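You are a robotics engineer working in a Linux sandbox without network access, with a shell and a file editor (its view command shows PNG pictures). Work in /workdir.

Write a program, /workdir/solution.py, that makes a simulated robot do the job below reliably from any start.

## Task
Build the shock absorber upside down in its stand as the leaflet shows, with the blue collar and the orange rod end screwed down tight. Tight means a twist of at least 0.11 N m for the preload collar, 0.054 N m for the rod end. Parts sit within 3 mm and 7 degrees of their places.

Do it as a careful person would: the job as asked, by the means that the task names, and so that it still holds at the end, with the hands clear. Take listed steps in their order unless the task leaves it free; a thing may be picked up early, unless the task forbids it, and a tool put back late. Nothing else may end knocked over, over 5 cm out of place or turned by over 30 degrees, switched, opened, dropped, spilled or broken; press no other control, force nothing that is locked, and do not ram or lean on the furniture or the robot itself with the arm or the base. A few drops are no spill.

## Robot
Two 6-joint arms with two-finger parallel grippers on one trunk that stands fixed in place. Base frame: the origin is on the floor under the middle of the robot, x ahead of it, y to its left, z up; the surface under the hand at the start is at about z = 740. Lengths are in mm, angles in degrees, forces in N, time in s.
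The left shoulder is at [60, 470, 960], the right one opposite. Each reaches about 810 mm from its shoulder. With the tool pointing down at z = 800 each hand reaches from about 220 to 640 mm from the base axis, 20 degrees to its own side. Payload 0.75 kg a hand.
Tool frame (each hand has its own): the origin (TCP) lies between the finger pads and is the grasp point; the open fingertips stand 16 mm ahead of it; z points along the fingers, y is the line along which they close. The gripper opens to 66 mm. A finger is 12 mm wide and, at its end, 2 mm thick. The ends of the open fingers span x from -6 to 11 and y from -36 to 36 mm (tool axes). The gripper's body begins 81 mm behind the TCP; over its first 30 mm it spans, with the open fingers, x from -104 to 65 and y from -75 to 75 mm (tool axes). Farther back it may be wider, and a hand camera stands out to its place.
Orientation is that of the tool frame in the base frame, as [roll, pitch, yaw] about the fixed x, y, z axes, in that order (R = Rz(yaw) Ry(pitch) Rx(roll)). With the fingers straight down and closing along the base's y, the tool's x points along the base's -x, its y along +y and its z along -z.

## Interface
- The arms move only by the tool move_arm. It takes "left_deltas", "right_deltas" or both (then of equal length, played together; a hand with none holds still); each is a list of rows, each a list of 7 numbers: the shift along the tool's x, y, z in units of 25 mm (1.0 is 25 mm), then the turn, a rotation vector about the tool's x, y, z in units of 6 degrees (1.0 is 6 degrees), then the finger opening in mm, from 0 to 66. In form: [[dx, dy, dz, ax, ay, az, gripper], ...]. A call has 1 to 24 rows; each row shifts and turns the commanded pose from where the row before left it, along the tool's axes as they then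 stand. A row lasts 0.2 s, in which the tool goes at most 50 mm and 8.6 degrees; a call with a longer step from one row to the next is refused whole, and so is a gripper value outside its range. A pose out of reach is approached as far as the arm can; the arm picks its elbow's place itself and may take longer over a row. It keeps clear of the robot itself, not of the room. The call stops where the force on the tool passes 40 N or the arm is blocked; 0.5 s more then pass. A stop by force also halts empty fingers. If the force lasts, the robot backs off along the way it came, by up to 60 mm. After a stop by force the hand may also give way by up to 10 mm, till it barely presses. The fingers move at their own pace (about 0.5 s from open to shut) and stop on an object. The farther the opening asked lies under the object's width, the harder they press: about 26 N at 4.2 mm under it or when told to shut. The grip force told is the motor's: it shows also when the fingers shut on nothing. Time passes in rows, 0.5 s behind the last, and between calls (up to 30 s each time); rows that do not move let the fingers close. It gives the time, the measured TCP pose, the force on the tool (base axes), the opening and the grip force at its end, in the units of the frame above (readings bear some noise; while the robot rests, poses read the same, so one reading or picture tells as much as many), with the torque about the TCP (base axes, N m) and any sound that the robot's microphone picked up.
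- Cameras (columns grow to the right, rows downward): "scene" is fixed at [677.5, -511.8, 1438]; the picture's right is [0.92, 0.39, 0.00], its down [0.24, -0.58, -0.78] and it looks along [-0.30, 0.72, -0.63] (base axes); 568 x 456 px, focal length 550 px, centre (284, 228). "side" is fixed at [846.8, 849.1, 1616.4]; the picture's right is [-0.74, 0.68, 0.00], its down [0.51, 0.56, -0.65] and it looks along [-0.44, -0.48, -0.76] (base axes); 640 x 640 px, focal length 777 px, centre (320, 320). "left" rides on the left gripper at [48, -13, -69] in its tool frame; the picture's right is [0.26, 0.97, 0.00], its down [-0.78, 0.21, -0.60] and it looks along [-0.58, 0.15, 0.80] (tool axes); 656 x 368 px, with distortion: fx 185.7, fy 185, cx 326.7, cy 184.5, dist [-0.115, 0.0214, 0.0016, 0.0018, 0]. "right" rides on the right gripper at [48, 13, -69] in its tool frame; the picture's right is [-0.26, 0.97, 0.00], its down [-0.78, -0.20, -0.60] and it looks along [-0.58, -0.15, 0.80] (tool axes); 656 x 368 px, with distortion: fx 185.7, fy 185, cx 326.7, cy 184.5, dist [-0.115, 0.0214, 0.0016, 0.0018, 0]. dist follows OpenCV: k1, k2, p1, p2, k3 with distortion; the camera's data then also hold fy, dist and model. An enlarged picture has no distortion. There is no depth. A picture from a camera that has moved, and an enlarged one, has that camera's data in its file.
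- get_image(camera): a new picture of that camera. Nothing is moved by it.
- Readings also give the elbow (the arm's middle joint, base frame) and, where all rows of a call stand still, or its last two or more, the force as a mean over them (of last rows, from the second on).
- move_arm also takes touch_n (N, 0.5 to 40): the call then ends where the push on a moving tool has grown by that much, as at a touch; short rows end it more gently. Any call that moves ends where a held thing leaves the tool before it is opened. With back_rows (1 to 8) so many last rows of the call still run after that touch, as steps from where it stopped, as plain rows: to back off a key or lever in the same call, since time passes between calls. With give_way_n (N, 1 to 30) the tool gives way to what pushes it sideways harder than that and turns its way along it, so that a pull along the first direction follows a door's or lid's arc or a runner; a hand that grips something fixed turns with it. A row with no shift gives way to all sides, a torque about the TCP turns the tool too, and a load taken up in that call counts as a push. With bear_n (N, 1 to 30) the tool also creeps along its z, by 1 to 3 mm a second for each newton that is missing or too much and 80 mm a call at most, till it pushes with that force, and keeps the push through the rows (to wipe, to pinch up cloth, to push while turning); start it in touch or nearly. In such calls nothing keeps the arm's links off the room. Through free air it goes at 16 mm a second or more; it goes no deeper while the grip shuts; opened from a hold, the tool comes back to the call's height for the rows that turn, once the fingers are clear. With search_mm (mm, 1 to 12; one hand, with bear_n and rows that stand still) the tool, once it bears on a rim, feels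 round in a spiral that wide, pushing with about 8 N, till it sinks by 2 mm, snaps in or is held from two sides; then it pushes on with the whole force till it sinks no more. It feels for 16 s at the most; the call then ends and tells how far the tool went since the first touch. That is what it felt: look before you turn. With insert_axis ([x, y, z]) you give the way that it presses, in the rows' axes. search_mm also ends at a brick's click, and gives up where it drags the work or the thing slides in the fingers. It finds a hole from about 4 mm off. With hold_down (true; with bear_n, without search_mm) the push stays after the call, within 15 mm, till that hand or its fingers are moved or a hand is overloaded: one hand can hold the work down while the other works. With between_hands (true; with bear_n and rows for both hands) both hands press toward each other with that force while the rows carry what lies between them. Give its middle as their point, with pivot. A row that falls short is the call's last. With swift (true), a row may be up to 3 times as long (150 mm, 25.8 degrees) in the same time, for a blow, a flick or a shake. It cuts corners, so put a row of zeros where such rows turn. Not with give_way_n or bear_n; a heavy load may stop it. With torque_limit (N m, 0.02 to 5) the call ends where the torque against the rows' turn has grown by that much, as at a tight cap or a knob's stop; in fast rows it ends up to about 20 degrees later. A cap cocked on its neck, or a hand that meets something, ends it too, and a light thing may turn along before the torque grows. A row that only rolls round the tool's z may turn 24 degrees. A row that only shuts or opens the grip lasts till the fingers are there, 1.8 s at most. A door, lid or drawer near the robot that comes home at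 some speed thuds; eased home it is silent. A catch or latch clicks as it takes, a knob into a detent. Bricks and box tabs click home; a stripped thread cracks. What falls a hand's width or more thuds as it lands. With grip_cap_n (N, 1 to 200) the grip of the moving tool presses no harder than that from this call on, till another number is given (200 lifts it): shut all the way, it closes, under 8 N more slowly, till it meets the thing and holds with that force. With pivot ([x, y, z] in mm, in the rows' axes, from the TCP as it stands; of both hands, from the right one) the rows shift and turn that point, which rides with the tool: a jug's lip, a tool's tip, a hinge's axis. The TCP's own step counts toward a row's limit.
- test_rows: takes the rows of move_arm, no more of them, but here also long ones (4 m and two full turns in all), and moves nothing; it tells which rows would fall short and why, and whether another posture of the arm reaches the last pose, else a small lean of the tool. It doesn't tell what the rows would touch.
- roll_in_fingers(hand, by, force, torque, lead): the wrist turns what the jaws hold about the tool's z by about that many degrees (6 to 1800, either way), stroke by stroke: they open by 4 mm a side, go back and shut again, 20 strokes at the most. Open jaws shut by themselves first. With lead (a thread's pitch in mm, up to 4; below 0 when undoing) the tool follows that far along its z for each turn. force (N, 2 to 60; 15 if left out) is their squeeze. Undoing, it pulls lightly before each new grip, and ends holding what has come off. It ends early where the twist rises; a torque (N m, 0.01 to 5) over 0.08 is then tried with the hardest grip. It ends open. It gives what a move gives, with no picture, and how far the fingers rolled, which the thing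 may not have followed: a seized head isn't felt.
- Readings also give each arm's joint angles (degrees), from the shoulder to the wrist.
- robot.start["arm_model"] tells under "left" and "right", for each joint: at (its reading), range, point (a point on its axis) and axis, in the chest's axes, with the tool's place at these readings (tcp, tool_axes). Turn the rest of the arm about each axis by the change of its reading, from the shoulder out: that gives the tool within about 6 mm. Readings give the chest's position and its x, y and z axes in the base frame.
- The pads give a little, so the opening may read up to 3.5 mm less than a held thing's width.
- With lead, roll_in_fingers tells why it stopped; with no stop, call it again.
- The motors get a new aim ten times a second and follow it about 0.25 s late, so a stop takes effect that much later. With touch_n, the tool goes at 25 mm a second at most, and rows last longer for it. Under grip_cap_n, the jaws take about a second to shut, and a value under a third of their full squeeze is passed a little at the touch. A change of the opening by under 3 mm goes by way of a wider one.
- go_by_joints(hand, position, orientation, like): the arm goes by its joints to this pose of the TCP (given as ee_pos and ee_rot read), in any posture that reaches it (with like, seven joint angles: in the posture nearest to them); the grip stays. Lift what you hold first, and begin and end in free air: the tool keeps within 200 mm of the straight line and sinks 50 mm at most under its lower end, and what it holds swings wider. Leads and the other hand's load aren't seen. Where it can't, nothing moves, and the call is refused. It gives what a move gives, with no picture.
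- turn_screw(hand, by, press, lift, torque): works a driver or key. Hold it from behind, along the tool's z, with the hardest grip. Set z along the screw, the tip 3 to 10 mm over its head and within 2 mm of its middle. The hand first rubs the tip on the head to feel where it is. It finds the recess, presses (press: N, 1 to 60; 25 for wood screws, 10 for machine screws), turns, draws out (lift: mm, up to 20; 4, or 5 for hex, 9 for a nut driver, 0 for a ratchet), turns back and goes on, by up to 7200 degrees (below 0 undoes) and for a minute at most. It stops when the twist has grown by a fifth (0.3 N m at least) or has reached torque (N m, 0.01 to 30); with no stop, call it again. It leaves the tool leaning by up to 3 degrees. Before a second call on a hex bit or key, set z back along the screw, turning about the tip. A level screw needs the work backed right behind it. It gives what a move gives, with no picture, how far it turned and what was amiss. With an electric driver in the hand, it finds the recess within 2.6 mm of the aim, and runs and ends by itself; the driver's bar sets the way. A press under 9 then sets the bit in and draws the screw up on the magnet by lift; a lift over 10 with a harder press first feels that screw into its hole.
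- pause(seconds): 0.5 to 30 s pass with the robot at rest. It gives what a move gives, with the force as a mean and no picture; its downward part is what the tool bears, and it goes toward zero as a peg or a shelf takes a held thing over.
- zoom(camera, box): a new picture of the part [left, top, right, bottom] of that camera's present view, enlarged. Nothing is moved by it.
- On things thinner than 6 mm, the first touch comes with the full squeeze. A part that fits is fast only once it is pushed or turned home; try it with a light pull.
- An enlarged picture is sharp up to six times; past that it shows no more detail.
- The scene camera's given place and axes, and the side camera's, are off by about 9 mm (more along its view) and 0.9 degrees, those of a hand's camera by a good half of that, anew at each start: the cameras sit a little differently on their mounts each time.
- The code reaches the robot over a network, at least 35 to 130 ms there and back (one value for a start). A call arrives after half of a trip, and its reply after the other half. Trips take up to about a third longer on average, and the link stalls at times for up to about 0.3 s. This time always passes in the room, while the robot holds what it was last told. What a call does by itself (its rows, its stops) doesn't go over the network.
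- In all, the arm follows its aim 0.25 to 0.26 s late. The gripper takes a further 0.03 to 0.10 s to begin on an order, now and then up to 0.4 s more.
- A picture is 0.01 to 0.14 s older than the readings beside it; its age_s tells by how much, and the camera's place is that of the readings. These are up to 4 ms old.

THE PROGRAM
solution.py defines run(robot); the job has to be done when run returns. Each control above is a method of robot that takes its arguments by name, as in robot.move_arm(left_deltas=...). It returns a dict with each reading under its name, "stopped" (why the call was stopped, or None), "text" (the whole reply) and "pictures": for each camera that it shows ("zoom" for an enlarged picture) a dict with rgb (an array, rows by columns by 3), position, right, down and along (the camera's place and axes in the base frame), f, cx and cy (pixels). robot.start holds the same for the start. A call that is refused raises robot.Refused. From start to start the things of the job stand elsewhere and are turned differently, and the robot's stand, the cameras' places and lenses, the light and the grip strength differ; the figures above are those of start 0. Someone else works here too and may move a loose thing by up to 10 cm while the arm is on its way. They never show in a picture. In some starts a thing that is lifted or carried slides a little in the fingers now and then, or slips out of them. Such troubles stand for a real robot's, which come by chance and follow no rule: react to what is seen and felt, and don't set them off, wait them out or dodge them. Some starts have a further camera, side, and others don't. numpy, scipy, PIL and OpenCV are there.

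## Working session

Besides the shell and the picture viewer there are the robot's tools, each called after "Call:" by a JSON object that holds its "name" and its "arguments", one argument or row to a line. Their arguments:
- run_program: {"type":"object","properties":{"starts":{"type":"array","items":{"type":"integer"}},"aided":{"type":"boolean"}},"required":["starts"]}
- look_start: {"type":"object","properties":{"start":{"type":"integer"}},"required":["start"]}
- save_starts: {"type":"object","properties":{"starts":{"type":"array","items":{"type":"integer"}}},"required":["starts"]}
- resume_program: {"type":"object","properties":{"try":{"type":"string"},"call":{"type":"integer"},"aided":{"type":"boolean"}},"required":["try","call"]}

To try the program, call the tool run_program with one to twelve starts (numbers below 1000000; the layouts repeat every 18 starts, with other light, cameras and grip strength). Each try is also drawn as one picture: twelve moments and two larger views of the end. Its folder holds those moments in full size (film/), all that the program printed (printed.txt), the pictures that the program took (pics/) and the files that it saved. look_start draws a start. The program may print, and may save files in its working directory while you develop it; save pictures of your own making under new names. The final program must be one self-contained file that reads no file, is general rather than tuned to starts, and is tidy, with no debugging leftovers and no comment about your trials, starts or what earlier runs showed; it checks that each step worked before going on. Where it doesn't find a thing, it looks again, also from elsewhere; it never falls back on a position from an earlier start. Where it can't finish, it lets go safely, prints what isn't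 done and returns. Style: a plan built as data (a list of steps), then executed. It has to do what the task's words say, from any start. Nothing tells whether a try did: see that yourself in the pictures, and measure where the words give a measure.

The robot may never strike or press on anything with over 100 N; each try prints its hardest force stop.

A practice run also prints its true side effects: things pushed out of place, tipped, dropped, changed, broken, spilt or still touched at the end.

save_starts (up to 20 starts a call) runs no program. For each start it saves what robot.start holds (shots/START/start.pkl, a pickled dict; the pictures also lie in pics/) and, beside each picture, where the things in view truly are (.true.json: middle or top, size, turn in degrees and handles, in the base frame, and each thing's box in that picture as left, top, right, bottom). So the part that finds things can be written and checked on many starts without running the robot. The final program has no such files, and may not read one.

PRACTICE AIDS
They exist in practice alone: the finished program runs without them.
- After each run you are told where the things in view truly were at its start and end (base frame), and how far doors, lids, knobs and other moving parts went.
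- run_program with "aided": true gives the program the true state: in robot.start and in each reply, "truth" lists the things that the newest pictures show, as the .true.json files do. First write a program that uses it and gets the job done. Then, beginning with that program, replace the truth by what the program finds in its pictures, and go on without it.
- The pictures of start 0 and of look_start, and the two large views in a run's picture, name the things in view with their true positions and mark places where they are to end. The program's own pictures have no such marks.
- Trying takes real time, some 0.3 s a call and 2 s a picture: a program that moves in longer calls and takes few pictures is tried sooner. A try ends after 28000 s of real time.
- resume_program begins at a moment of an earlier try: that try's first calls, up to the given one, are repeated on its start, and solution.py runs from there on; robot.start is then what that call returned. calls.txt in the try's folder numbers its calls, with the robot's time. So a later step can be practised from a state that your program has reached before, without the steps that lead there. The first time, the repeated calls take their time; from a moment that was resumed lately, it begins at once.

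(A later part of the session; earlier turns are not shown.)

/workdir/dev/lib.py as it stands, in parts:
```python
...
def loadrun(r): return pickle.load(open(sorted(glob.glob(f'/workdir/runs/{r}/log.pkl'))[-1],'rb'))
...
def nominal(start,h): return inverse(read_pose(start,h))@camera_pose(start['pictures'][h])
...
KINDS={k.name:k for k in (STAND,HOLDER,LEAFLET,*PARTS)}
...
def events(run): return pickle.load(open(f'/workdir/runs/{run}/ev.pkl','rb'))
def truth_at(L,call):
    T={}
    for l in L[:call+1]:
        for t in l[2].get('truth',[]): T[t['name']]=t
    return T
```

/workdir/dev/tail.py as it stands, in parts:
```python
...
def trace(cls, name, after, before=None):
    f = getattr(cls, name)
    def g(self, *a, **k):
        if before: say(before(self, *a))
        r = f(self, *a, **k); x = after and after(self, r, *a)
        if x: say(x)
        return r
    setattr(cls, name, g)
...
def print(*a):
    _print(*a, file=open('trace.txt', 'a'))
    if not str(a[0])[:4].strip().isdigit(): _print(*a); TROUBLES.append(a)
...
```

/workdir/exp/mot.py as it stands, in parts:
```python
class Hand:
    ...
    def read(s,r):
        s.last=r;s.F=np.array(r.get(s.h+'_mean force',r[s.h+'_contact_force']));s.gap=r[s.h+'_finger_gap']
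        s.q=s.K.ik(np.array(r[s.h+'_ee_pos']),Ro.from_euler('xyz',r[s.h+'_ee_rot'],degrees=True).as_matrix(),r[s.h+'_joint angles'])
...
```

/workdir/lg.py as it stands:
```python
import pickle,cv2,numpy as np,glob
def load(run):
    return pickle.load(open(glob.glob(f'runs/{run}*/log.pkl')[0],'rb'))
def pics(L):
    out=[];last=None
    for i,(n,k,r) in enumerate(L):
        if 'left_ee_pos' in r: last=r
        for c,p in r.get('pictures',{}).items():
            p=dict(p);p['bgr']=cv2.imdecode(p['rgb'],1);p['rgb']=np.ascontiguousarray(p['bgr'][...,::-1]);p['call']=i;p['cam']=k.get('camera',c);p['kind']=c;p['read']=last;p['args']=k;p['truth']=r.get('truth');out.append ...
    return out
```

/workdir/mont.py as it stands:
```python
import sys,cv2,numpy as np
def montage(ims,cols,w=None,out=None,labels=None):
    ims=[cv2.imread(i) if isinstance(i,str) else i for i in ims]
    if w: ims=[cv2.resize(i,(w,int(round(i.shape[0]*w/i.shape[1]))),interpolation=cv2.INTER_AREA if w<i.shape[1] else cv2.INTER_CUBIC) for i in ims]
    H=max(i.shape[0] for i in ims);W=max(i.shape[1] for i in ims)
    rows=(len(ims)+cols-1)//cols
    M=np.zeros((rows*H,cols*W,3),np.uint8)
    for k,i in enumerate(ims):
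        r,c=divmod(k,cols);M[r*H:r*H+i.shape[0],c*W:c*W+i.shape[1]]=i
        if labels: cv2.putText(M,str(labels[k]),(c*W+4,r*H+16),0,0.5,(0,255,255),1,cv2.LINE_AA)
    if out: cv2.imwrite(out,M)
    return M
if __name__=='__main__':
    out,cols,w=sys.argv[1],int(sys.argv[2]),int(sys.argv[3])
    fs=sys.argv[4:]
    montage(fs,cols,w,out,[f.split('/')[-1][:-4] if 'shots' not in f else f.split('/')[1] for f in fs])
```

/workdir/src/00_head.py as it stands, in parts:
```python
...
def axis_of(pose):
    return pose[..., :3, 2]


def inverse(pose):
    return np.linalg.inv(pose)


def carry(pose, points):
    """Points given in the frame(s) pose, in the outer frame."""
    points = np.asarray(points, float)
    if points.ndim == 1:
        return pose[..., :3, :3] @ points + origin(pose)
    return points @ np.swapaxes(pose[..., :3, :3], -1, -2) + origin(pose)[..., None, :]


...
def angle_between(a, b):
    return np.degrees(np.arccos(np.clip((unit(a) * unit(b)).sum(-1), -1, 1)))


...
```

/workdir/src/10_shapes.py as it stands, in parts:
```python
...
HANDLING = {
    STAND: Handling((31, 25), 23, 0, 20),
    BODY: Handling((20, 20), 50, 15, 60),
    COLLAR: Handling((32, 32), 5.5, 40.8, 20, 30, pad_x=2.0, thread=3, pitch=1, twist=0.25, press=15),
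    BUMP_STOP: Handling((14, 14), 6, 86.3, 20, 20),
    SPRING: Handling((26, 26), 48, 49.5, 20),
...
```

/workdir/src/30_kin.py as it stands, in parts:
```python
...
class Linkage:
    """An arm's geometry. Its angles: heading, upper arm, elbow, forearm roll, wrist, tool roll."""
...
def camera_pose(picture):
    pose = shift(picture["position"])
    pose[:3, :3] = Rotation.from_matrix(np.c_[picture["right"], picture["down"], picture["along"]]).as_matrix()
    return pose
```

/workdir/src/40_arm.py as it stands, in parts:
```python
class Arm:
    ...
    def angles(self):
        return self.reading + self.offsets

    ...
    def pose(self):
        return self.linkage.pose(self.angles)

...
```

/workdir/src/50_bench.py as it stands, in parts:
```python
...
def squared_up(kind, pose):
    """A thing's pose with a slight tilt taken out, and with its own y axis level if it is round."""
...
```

View /workdir/v/a.jpg

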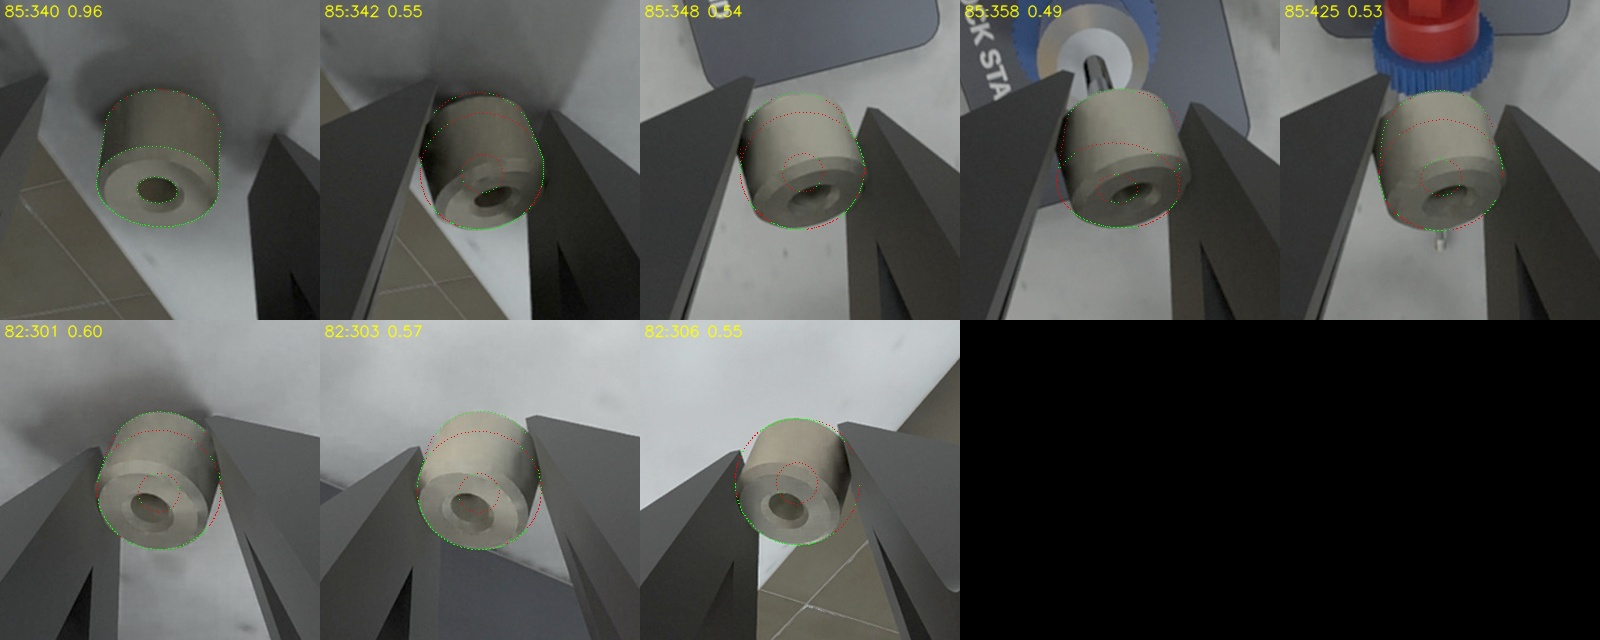

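```bash
cd /workdir/dev; export OMP_NUM_THREADS=1 OPENBLAS_NUM_THREADS=1; cat > grips.py <<'E'
from lib import *
import re,collections
out=collections.defaultdict(list)
for b in sys.argv[1:]:
  for d in sorted(glob.glob(f'/workdir/runs/{b}_start*')):
    run=d.split('/')[-1];L=loadrun(run);E=events(run);tr=open(d+'/trace.txt').read().split('\n');step=''
    for l in tr:
        if 'STEP' in l: step=l
        m=re.match(r' *(\d+) +grip (\w+) 0 -> ([\d.]+)',l)
        if not m or 'put' not in step or float(m[3])<2: continue
        c=int(m[1]);h=m[2];e=[e for e in E if e['call']<c][-1];k=KINDS[e['kind']];K=Linkage(L[0][2],h)
        z=L[e['call']][2];off=K.angles(z['tool'])-K.angles(camera_pose(z['pictures']['zoom'])@inverse(nominal(L[0][2],h)))
        T=K.pose(L[c-1][2]['q']+off) if 'q' in L[c-1][2] else z['tool']
        P=squared_up(k,e['pose']);loc=carry(inverse(T)@P,Z*HANDLING[k].hold);t0,t1=truth_at(L,c-1).get(k.name),truth_at(L,c).get(k.name)
        out[k.name].append((float(m[3]),f"{run[1:3]}/{run[9:]}{h[0]} gap{m[3]} t{t0 and t0['tilt']}>{t1 and t1['tilt']} at({loc[0]:.1f},{loc[1]:.1f},{loc[2]:.1f}) l{angle_between(axis_of(T),-Z):.0f}/{np.degrees(T[2,1]):.1f} F{L[c][2][h+'_grasp_force']:.0f}",t0 and abs(t0['tilt']-t1['tilt'])))
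for k,v in out.items():
    print(k,len(v),'gaps',np.percentile([x[0] for x in v],[0,10,50,90,100]))
    for g,s,dt in sorted(v):
        if k=='bump stop' and os.environ.get('ALL') or (dt or 0)>2 or g>HANDLING[KINDS[k]].widths[1]-.6: print('   ',s)
E
ALL=1 python grips.py 025 027
```

```text
shock body 24 gaps [18.5 18.6 18.7 18.8 19. ]
preload collar 33 gaps [30.  30.  30.6 31.  31. ]
bump stop 30 gaps [12.   12.1  12.4  13.03 14.2 ]
    27/81l gap12.0 t0>0 at(2.8,0.5,12.2) l20/-0.5 F31
    27/88l gap12.0 t0>0 at(3.7,0.5,12.9) l10/0.2 F33
    25/76l gap12.1 t0>0 at(3.2,-0.7,11.5) l0/0.1 F33
    25/80r gap12.1 t90>92 at(3.9,-0.8,12.8) l40/-0.3 F30
    27/79l gap12.1 t90>90 at(2.7,0.3,13.0) l45/0.2 F33
    25/73l gap12.2 t0>1 at(3.5,0.5,12.7) l0/0.2 F21
    25/74l gap12.2 t0>1 at(2.9,-0.0,11.3) l0/0.0 F33
    25/75l gap12.2 t0>0 at(2.7,-0.2,11.5) l20/-0.7 F32
    25/77l gap12.2 t0>0 at(3.4,0.5,12.0) l0/-0.0 F33
    25/85l gap12.2 t0>0 at(2.9,0.3,10.7) l10/-0.2 F24
    25/85r gap12.2 t0>0 at(2.3,-0.2,11.3) l0/0.1 F24
    27/73l gap12.2 t0>0 at(3.9,0.2,12.5) l5/0.4 F21
    27/87l gap12.2 t0>2 at(2.7,0.4,11.2) l15/-0.1 F22
    27/89l gap12.3 t0>0 at(2.7,-0.5,11.7) l5/0.0 F24
    25/81l gap12.4 t0>2 at(2.9,-0.9,12.0) l20/0.2 F32
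    25/86l gap12.4 t0>0 at(3.4,-0.0,10.8) l0/-0.0 F31
    25/72l gap12.5 t0>0 at(3.7,-0.1,11.0) l10/0.0 F24
    25/76r gap12.5 t0>1 at(3.0,0.5,11.2) l0/-0.1 F33
    25/83l gap12.5 t0>1 at(2.6,-0.5,12.2) l10/-0.1 F33
    27/79l gap12.6 t0>0 at(4.9,0.7,15.7) l19/0.2 F33
    27/78l gap12.7 t0>0 at(3.7,0.1,13.2) l5/-0.1 F32
    27/84l gap12.7 t0>0 at(2.1,0.0,11.3) l0/-0.3 F33
    25/74r gap12.8 t0>2 at(3.0,0.1,11.7) l20/-0.4 F33
    27/79l gap12.8 t0>0 at(3.5,0.7,12.7) l0/-0.2 F33
    25/80l gap12.9 t180>180 at(3.9,0.2,12.9) l0/-0.1 F30
    27/104l gap13.0 t0>0 at(2.9,0.5,12.7) l0/0.0 F21
    27/85r gap13.0 t0>0 at(3.9,-0.3,11.8) l5/-0.2 F24
    25/72r gap13.3 t0>7 at(3.8,-0.3,13.1) l10/0.3 F24
    27/82r gap13.9 t0>18 at(3.0,0.9,11.6) l9/0.0 F33
    27/85l gap14.2 t0>21 at(3.1,0.8,11.3) l15/-0.3 F24
coil spring 26 gaps [23.9 24.  24.4 24.8 25. ]
spring seat 30 gaps [26.7  26.79 27.35 27.92 28.1 ]
    25/80l gap28.1 t0>0 at(3.7,-0.6,11.2) l0/0.1 F30
    27/73r gap28.1 t0>0 at(2.6,0.6,11.0) l5/0.1 F21
    27/87l gap28.1 t0>0 at(3.5,-0.3,11.5) l0/-0.0 F22
rod end 45 gaps [ 6.6  6.8  6.9 11.  15.1]
    27/87l gap7.0 t0>3 at(0.6,0.7,11.0) l0/-0.3 F22
    25/80l gap10.5 t0>1 at(0.8,0.3,9.9) l1/-0.3 F30
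    25/85l gap10.8 t0>0 at(0.2,-0.4,9.4) l0/-0.2 F24
    25/85l gap10.8 t0>0 at(1.5,-0.0,9.9) l0/-0.3 F24
    25/85l gap11.0 t0>1 at(0.0,-0.1,10.7) l19/5.3 F24
    25/85l gap11.0 t0>1 at(1.4,-0.2,10.2) l18/4.6 F24
    25/85l gap11.0 t0>3 at(0.5,-0.1,9.4) l6/2.0 F24
    25/86r gap14.8 t0>1 at(-0.3,0.0,10.1) l9/0.2 F31
    27/89l gap15.0 t0>0 at(0.0,0.0,11.6) l0/-0.2 F24
    27/104l gap15.1 t0>0 at(-0.0,-0.3,11.8) l0/-0.1 F21
```

```bash
cd /workdir; wc -l src/*.py; cat src/00_head.py src/10_shapes.py
```

```text
  111 src/00_head.py
  216 src/10_shapes.py
  270 src/20_vision.py
   56 src/30_kin.py
  256 src/40_arm.py
  326 src/50_bench.py
  570 src/60_job.py
 1805 total
"""Build a shock absorber upside down in its stand.

Things are found by their colours in the hand cameras and measured by fitting
their outlines. The same fits calibrate each camera (against its own fingers)
and each arm (against the stand and the holder). One arm builds; the other
fetches what lies out of its reach. The job itself is the list PLAN at the end.

Lengths are in mm, angles in degrees, poses are 4 x 4 matrices.
"""
from copy import copy
from dataclasses import dataclass, replace
from itertools import product

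import cv2
import numpy as np
from scipy.ndimage import maximum_filter
from scipy.optimize import least_squares
from scipy.spatial.transform import Rotation

TABLE = 740.0
X, Y, Z = np.eye(3)


class Trouble(Exception):
    """A step did not work out; it may be tried again."""


# ---------------------------------------------------------------- geometry

def unit(v):
    return v / (np.linalg.norm(v, axis=-1, keepdims=True) + 1e-12)


def norm(v):
    return np.linalg.norm(v, axis=-1)


def wrap(angle, period=360.0):
    return (angle + period / 2) % period - period / 2


def shift(v):
    """Pose(s) that shift by the vector(s) v."""
    v = np.asarray(v, float)
    pose = np.tile(np.eye(4), v.shape[:-1] + (1, 1))
    pose[..., :3, 3] = v
    return pose


def turn(axis, angle=1.0):
    """Pose(s) that turn by the rotation vector(s) axis * angle."""
    vector = np.asarray(angle, float)[..., None] * axis
    pose = shift(np.zeros(vector.shape))
    matrix = Rotation.from_rotvec(vector.reshape(-1, 3), degrees=True).as_matrix()
    pose[..., :3, :3] = matrix.reshape(vector.shape + (3,))
    return pose


def rotation_vector(pose):
    return Rotation.from_matrix(pose[..., :3, :3]).as_rotvec(degrees=True)


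def origin(pose):
    return pose[..., :3, 3]


def axis_of(pose):
    return pose[..., :3, 2]


def inverse(pose):
    return np.linalg.inv(pose)


def carry(pose, points):
    """Points given in the frame(s) pose, in the outer frame."""
    points = np.asarray(points, float)
    if points.ndim == 1:
        return pose[..., :3, :3] @ points + origin(pose)
    return points @ np.swapaxes(pose[..., :3, :3], -1, -2) + origin(pose)[..., None, :]


def turned_about(pose, point, vector):
    return shift(point) @ turn(vector) @ shift(-point) @ pose


def angle_between(a, b):
    return np.degrees(np.arccos(np.clip((unit(a) * unit(b)).sum(-1), -1, 1)))


def swing(a, b):
    """The rotation vector that takes direction a to direction b."""
    return unit(np.cross(a, b)) * angle_between(a, b)


def heading(v):
    return np.degrees(np.arctan2(v[..., 1], v[..., 0]))


def yaw_of(pose):
    return heading(pose[..., :3, 0])


def between(a, b, fractions):
    """Poses on the straight way from pose a to pose b."""
    fractions = np.asarray(fractions, float)
    poses = turn(rotation_vector(b @ inverse(a)), fractions) @ a
    poses[:, :3, 3] = origin(a) + np.outer(fractions, origin(b) - origin(a))
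    return poses


# ------------------------------------------------------------------ shapes

class Piece:
    """A convex solid spanned between two rings of corners, in one colour.

    A piece without thickness is a mark on another one, such as a hole's mouth.
    """

    def __init__(self, lower, upper, colour=None):
        self.colour = colour
        self.corners = np.vstack([lower, upper])
        self.flat = np.allclose(lower, upper)
        self.middle = self.corners.mean(0)
        self.span = norm(self.corners - self.middle).max() + 1
        n = len(lower)
        this, following = np.arange(n), (np.arange(n) + 1) % n
        top = unit(np.cross(upper - upper.mean(0), upper[following] - upper.mean(0)).sum(0))
        sides = unit(np.cross(lower[following] - lower, top if self.flat else upper - lower))
        self.normals = np.vstack([sides, -top, top])
        self.offsets = (self.normals * np.vstack([lower, lower[0], upper[0]])).sum(1)
        self.edges = np.vstack([np.c_[this, following], np.c_[this, following] + n,
                                np.c_[this, this + n]])
        self.faces = np.vstack([np.c_[this, np.full(n, n)], np.c_[this, np.full(n, n + 1)],
                                np.c_[this, (this - 1) % n]])

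    def outline(self, eye):
        """The ends of the edges that bound the piece as seen from eye."""
        front = self.normals @ eye > self.offsets
        if self.flat:
            seen = (self.faces[:, 1] == len(front) - 1) & front[-1]
        else:
            seen = front[self.faces[:, 0]] != front[self.faces[:, 1]]
        return self.corners[self.edges[seen]]

    def hides(self, points, eye, margin=0.0):
        """Which points lie behind the piece, grown by margin, as seen from eye."""
        if self.flat:
            return np.zeros(len(points), bool)
        room = self.offsets + margin - points @ self.normals.T
        rate = unit(eye - points) @ self.normals.T + 1e-12
        enter = np.where(rate < 0, room / rate, 0.0).max(1)
        leave = np.where(rate > 0, room / rate, np.inf).min(1)
        return np.minimum(leave, norm(eye - points)) > np.maximum(enter, 0) + 0.05


def circle(radius, z):
    a = np.linspace(0, 2 * np.pi, 40, endpoint=False)
    return np.c_[radius * np.cos(a), radius * np.sin(a), np.full(len(a), z)]


def rectangle(length, width, z, radius=0.0):
    arc = np.linspace(0, np.pi / 2, 6 if radius else 1)
    return np.array([[sx * (length / 2 - radius) + radius * np.cos(a + k * np.pi / 2),
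                      sy * (width / 2 - radius) + radius * np.sin(a + k * np.pi / 2), z]
                     for k, (sx, sy) in enumerate([(1, 1), (-1, 1), (-1, -1), (1, -1)])
                     for a in arc])


def cone(z0, z1, r0, r1, colour=None, at=np.eye(4)):
    return Piece(carry(at, circle(r0, z0)), carry(at, circle(r1, z1)), colour)


def drum(z0, z1, radius, colour=None, at=np.eye(4)):
    return cone(z0, z1, radius, radius, colour, at)


def hole(z, radius, at=np.eye(4)):
    return drum(z, z, radius, None, at)


def slab(z0, z1, length, width, colour=None, radius=0.0, at=np.eye(4)):
    return Piece(carry(at, rectangle(length, width, z0, radius)),
                 carry(at, rectangle(length, width, z1, radius)), colour)


def tag(profile, thickness, colour):
    """A flat piece standing in the x-z plane; profile lists (z, half width) from below."""
    z, half = np.transpose(profile)
    ring = np.c_[np.r_[half, -half[::-1]], np.zeros(2 * len(z)), np.r_[z, z[::-1]]]
    return Piece(ring + Y * thickness / 2, ring - Y * thickness / 2, colour)


# A finger's cross-sections: z, middle x, half width, inner and outer face beyond half the opening.
FINGER = np.array([[-45.0, -1.56, 21.82, 5.75, 28.22], [15.81, 3.23, 4.99, -0.05, 1.66]])
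PAD_Z = 12.0                    # how far ahead of the TCP things are gripped


def fingers(gap):
    """The two fingers, in the tool's frame."""
    rings = [rectangle(2 * half, outer - inner, z) + [x, (gap + inner + outer) / 2, 0]
             for z, x, half, inner, outer in FINGER]
    return [Piece(*rings, "dark"), Piece(*(ring[::-1] * [1, -1, 1] for ring in rings), "dark")]


def gripper(gap):
    """The whole hand, in the tool's frame: fingers, their roots, rail, motor, camera and wrist."""
    roots = [slab(-75, -45, 66, 30, at=shift(Y * side * (gap / 2 + 20))) for side in (-1, 1)]
    return fingers(gap) + roots + [slab(-100, -75, 74, 154), slab(-138, -90, 76, 54, at=shift(X * -68)),
                                   slab(-100, -55, 36, 64, at=shift(X * 48)), slab(-225, -100, 70, 70)]


@dataclass(frozen=True, eq=False)
class Kind:
    """A thing of the job. Its origin is the middle of its foot, z is up when it is in its place."""

    name: str
    shape: list
    radius: float
    height: float
    colour: str                 # the patch by which it is spotted: colour, middle and radius
    patch: tuple
    patch_radius: float
    contrast: float = 0.9       # the likeness to expect of it
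    yaws: tuple = (0,)          # the ways to try it standing
    lying: tuple = ()           # the ways to try it lying
    reversible: bool = False    # whether both ends are alike

    def corners(self):
        return np.vstack([piece.corners for piece in self.shape])

    def middle(self, pose):
        return carry(pose, Z * self.height / 2)

    def may_lean(self):
        """Whether it is flat enough to rest aslant on an edge."""
        return self.height < self.radius < 20

    def attitudes(self, aslant=False):
        """The ways in which it may rest on the plane z = 0, with its middle over the origin."""
        poses = [turn(Z, yaw) for yaw in self.yaws] + [turn(Z, yaw) @ turn(X, 90) for yaw in self.lying]
        if aslant and self.may_lean():
            poses += [turn(Z, yaw) @ turn(X, 22) for yaw in range(0, 360, 45)] + [FLIP]
        return [shift(-np.r_[self.middle(pose)[:2], carry(pose, self.corners())[:, 2].min()]) @ pose
                for pose in poses]


FLIP, DOWN = turn(X, 180), turn(Y, 180)
PAGE = shift(Y * -94) @ turn(X, 62)

STAND = Kind("stand", [slab(1.5, 12.8, 95.7, 71.8, "dark", 8), slab(12.8, 12.8, 95.7, 71.8, None, 8),
                       slab(14, 30, 30.9, 24.9, "blue"), slab(30, 30, 30.9, 24.9)],
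             57, 30, "blue", (0, 0, 22), 14, 0.45, tuple(range(0, 180, 10)))
HOLDER = Kind("holder", [slab(0, 6, 176, 116, "grey", 2), slab(6, 21, 25.7, 19.5, at=shift([-50, 32.2, 0])),
                         drum(6, 14.8, 9.5, at=shift([8.4, 32.2, 0])), drum(6, 12, 1.5, at=shift([56.4, -30, 0]))],
              105, 21, "red", (-50, 32.2, 26), 10, 0.06, tuple(range(0, 360, 4)))
LEAFLET = Kind("leaflet", [slab(-3, 0, 420, 297, at=PAGE @ shift(Y * 154)),
                           slab(0.2, 0.2, 92.4, 70.6, "dark", 8, PAGE @ shift([99.8, 42.6, 0])),
                           slab(0.3, 0.3, 15.7, 8.7, "orange", 0, PAGE @ shift([99.8, 42.6, 0]))],
               230, 265, "orange", carry(PAGE, [99.8, 42.6, 0]), 7, 0.4, tuple(range(-150, -20, 10)))
BODY = Kind("shock body", [slab(0, 15.5, 14, 8, "red"), drum(15.5, 24.9, 12, "red"), drum(24.9, 65.6, 10.05),
                           cone(65.6, 70.7, 10.05, 6.55), hole(70.7, 6.55), drum(70.7, 113.6, 2),
                           cone(113.6, 115, 2, 0.7)],
            12, 115, "red", (0, 0, 18), 10, 0.45, (0, 90), tuple(range(0, 360, 15)))
COLLAR = Kind("preload collar", [drum(0.1, 8.9, 15.95, "blue"), hole(8.9, 10.4), hole(-0.1, 10.4, FLIP)],
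              16, 9, "blue", (0, 0, 5), 18, 0.7, (0,), tuple(range(0, 180, 30)), True)
BUMP_STOP = Kind("bump stop", [drum(0.7, 9.8, 7.03, "cream"), hole(9.8, 7.03), hole(10, 2.3),
                               hole(-0.7, 7.03, FLIP), hole(-0.5, 2.3, FLIP)],
                 7, 10.5, "cream", (0, 0, 5), 7, 0.6, (0,), tuple(range(0, 180, 30)), True)
SPRING = Kind("coil spring", [drum(0.85, 63.15, 12.7, "yellow"), hole(63.15, 11.1), hole(-0.85, 11.1, FLIP)],
              13, 64, "yellow", (0, 0, 34), 18, 0.55, (0,), tuple(range(0, 180, 15)), True)
SEAT = Kind("spring seat", [drum(0, 4, 9.1, "dark"), drum(4, 11.5, 14.4, "dark"), hole(11.5, 14.4), hole(11.8, 2.9),
                            hole(0, 9.1, FLIP), hole(0, 2.8, FLIP)],
            14.4, 12, "dark", (0, 0, 7), 14, 0.35, (0,), tuple(range(0, 360, 30)))
ROD_END = Kind("rod end", [drum(0, 8.5, 6, "orange"),
                           tag([(8.5, 5.8), (15, 7.8), (21, 7.9), (24, 7.05), (26.6, 4.9)], 7.7, "orange"),
                           hole(3.85, 3.4, shift(Z * 18.4) @ turn(X, 90)),
                           hole(3.85, 3.4, shift(Z * 18.4) @ turn(X, -90))],
               8, 26.6, "orange", (0, 0, 15), 9, 0.5, tuple(range(0, 180, 30)), tuple(range(0, 360, 30)))
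PARTS = (BODY, COLLAR, BUMP_STOP, SPRING, SEAT, ROD_END)


@dataclass(frozen=True)
class Handling:
    """How a thing is gripped and where it goes."""

    widths: tuple               # across its x and y where it is gripped
    hold: float                 # height over its foot at which the pads take it
    level: float                # height of its foot over the bench when it is in its place
    lean: int                   # how far the hand may lean while it puts the thing there
    rights: float = 0.0         # the tilt from which it safely rights itself when set down
    pad_x: float = 3.0          # where across the pads its axis goes
    thread: float = 0.0         # length of its thread
    pitch: float = 0.0
    twist: float = 0.0          # N m with which it is pulled tight, well over what the task asks
    press: float = 0.0          # N with which the stand is held down meanwhile

    def grips(self, lean, shallower=0.0):
        """The tool's poses in the thing's frame, from each side on which it can be gripped."""
        sides = np.arange(0, 360, 15 if self.widths[0] == self.widths[1] else 90)
        return shift(Z * self.hold) @ turn(Z, sides) @ turn(Y, lean) @ DOWN @ shift(-self.pad() - Z * shallower)

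    def winding(self):
        """The angle by which it has to be screwed."""
        return 360 * self.thread / self.pitch

    def pad(self):
        return np.array([self.pad_x, 0, PAD_Z])

    def opening(self):
        return max(self.widths) + 14

    def width(self, grip):
        return np.where(abs(grip[..., 0, 1]) > 0.7, *self.widths)


HANDLING = {
    STAND: Handling((31, 25), 23, 0, 20),
    BODY: Handling((20, 20), 50, 15, 60),
    COLLAR: Handling((32, 32), 5.5, 40.8, 20, 30, pad_x=2.0, thread=3, pitch=1, twist=0.25, press=15),
    BUMP_STOP: Handling((14, 14), 6, 86.3, 20, 20),
    SPRING: Handling((26, 26), 48, 49.5, 20),
    SEAT: Handling((28.5, 28.5), 7, 109.3, 20, 30),
    ROD_END: Handling((16, 8), 16.5, 122.5, 0, 10, pad_x=0.5, thread=3, pitch=0.5, twist=0.14, press=7),
}
```

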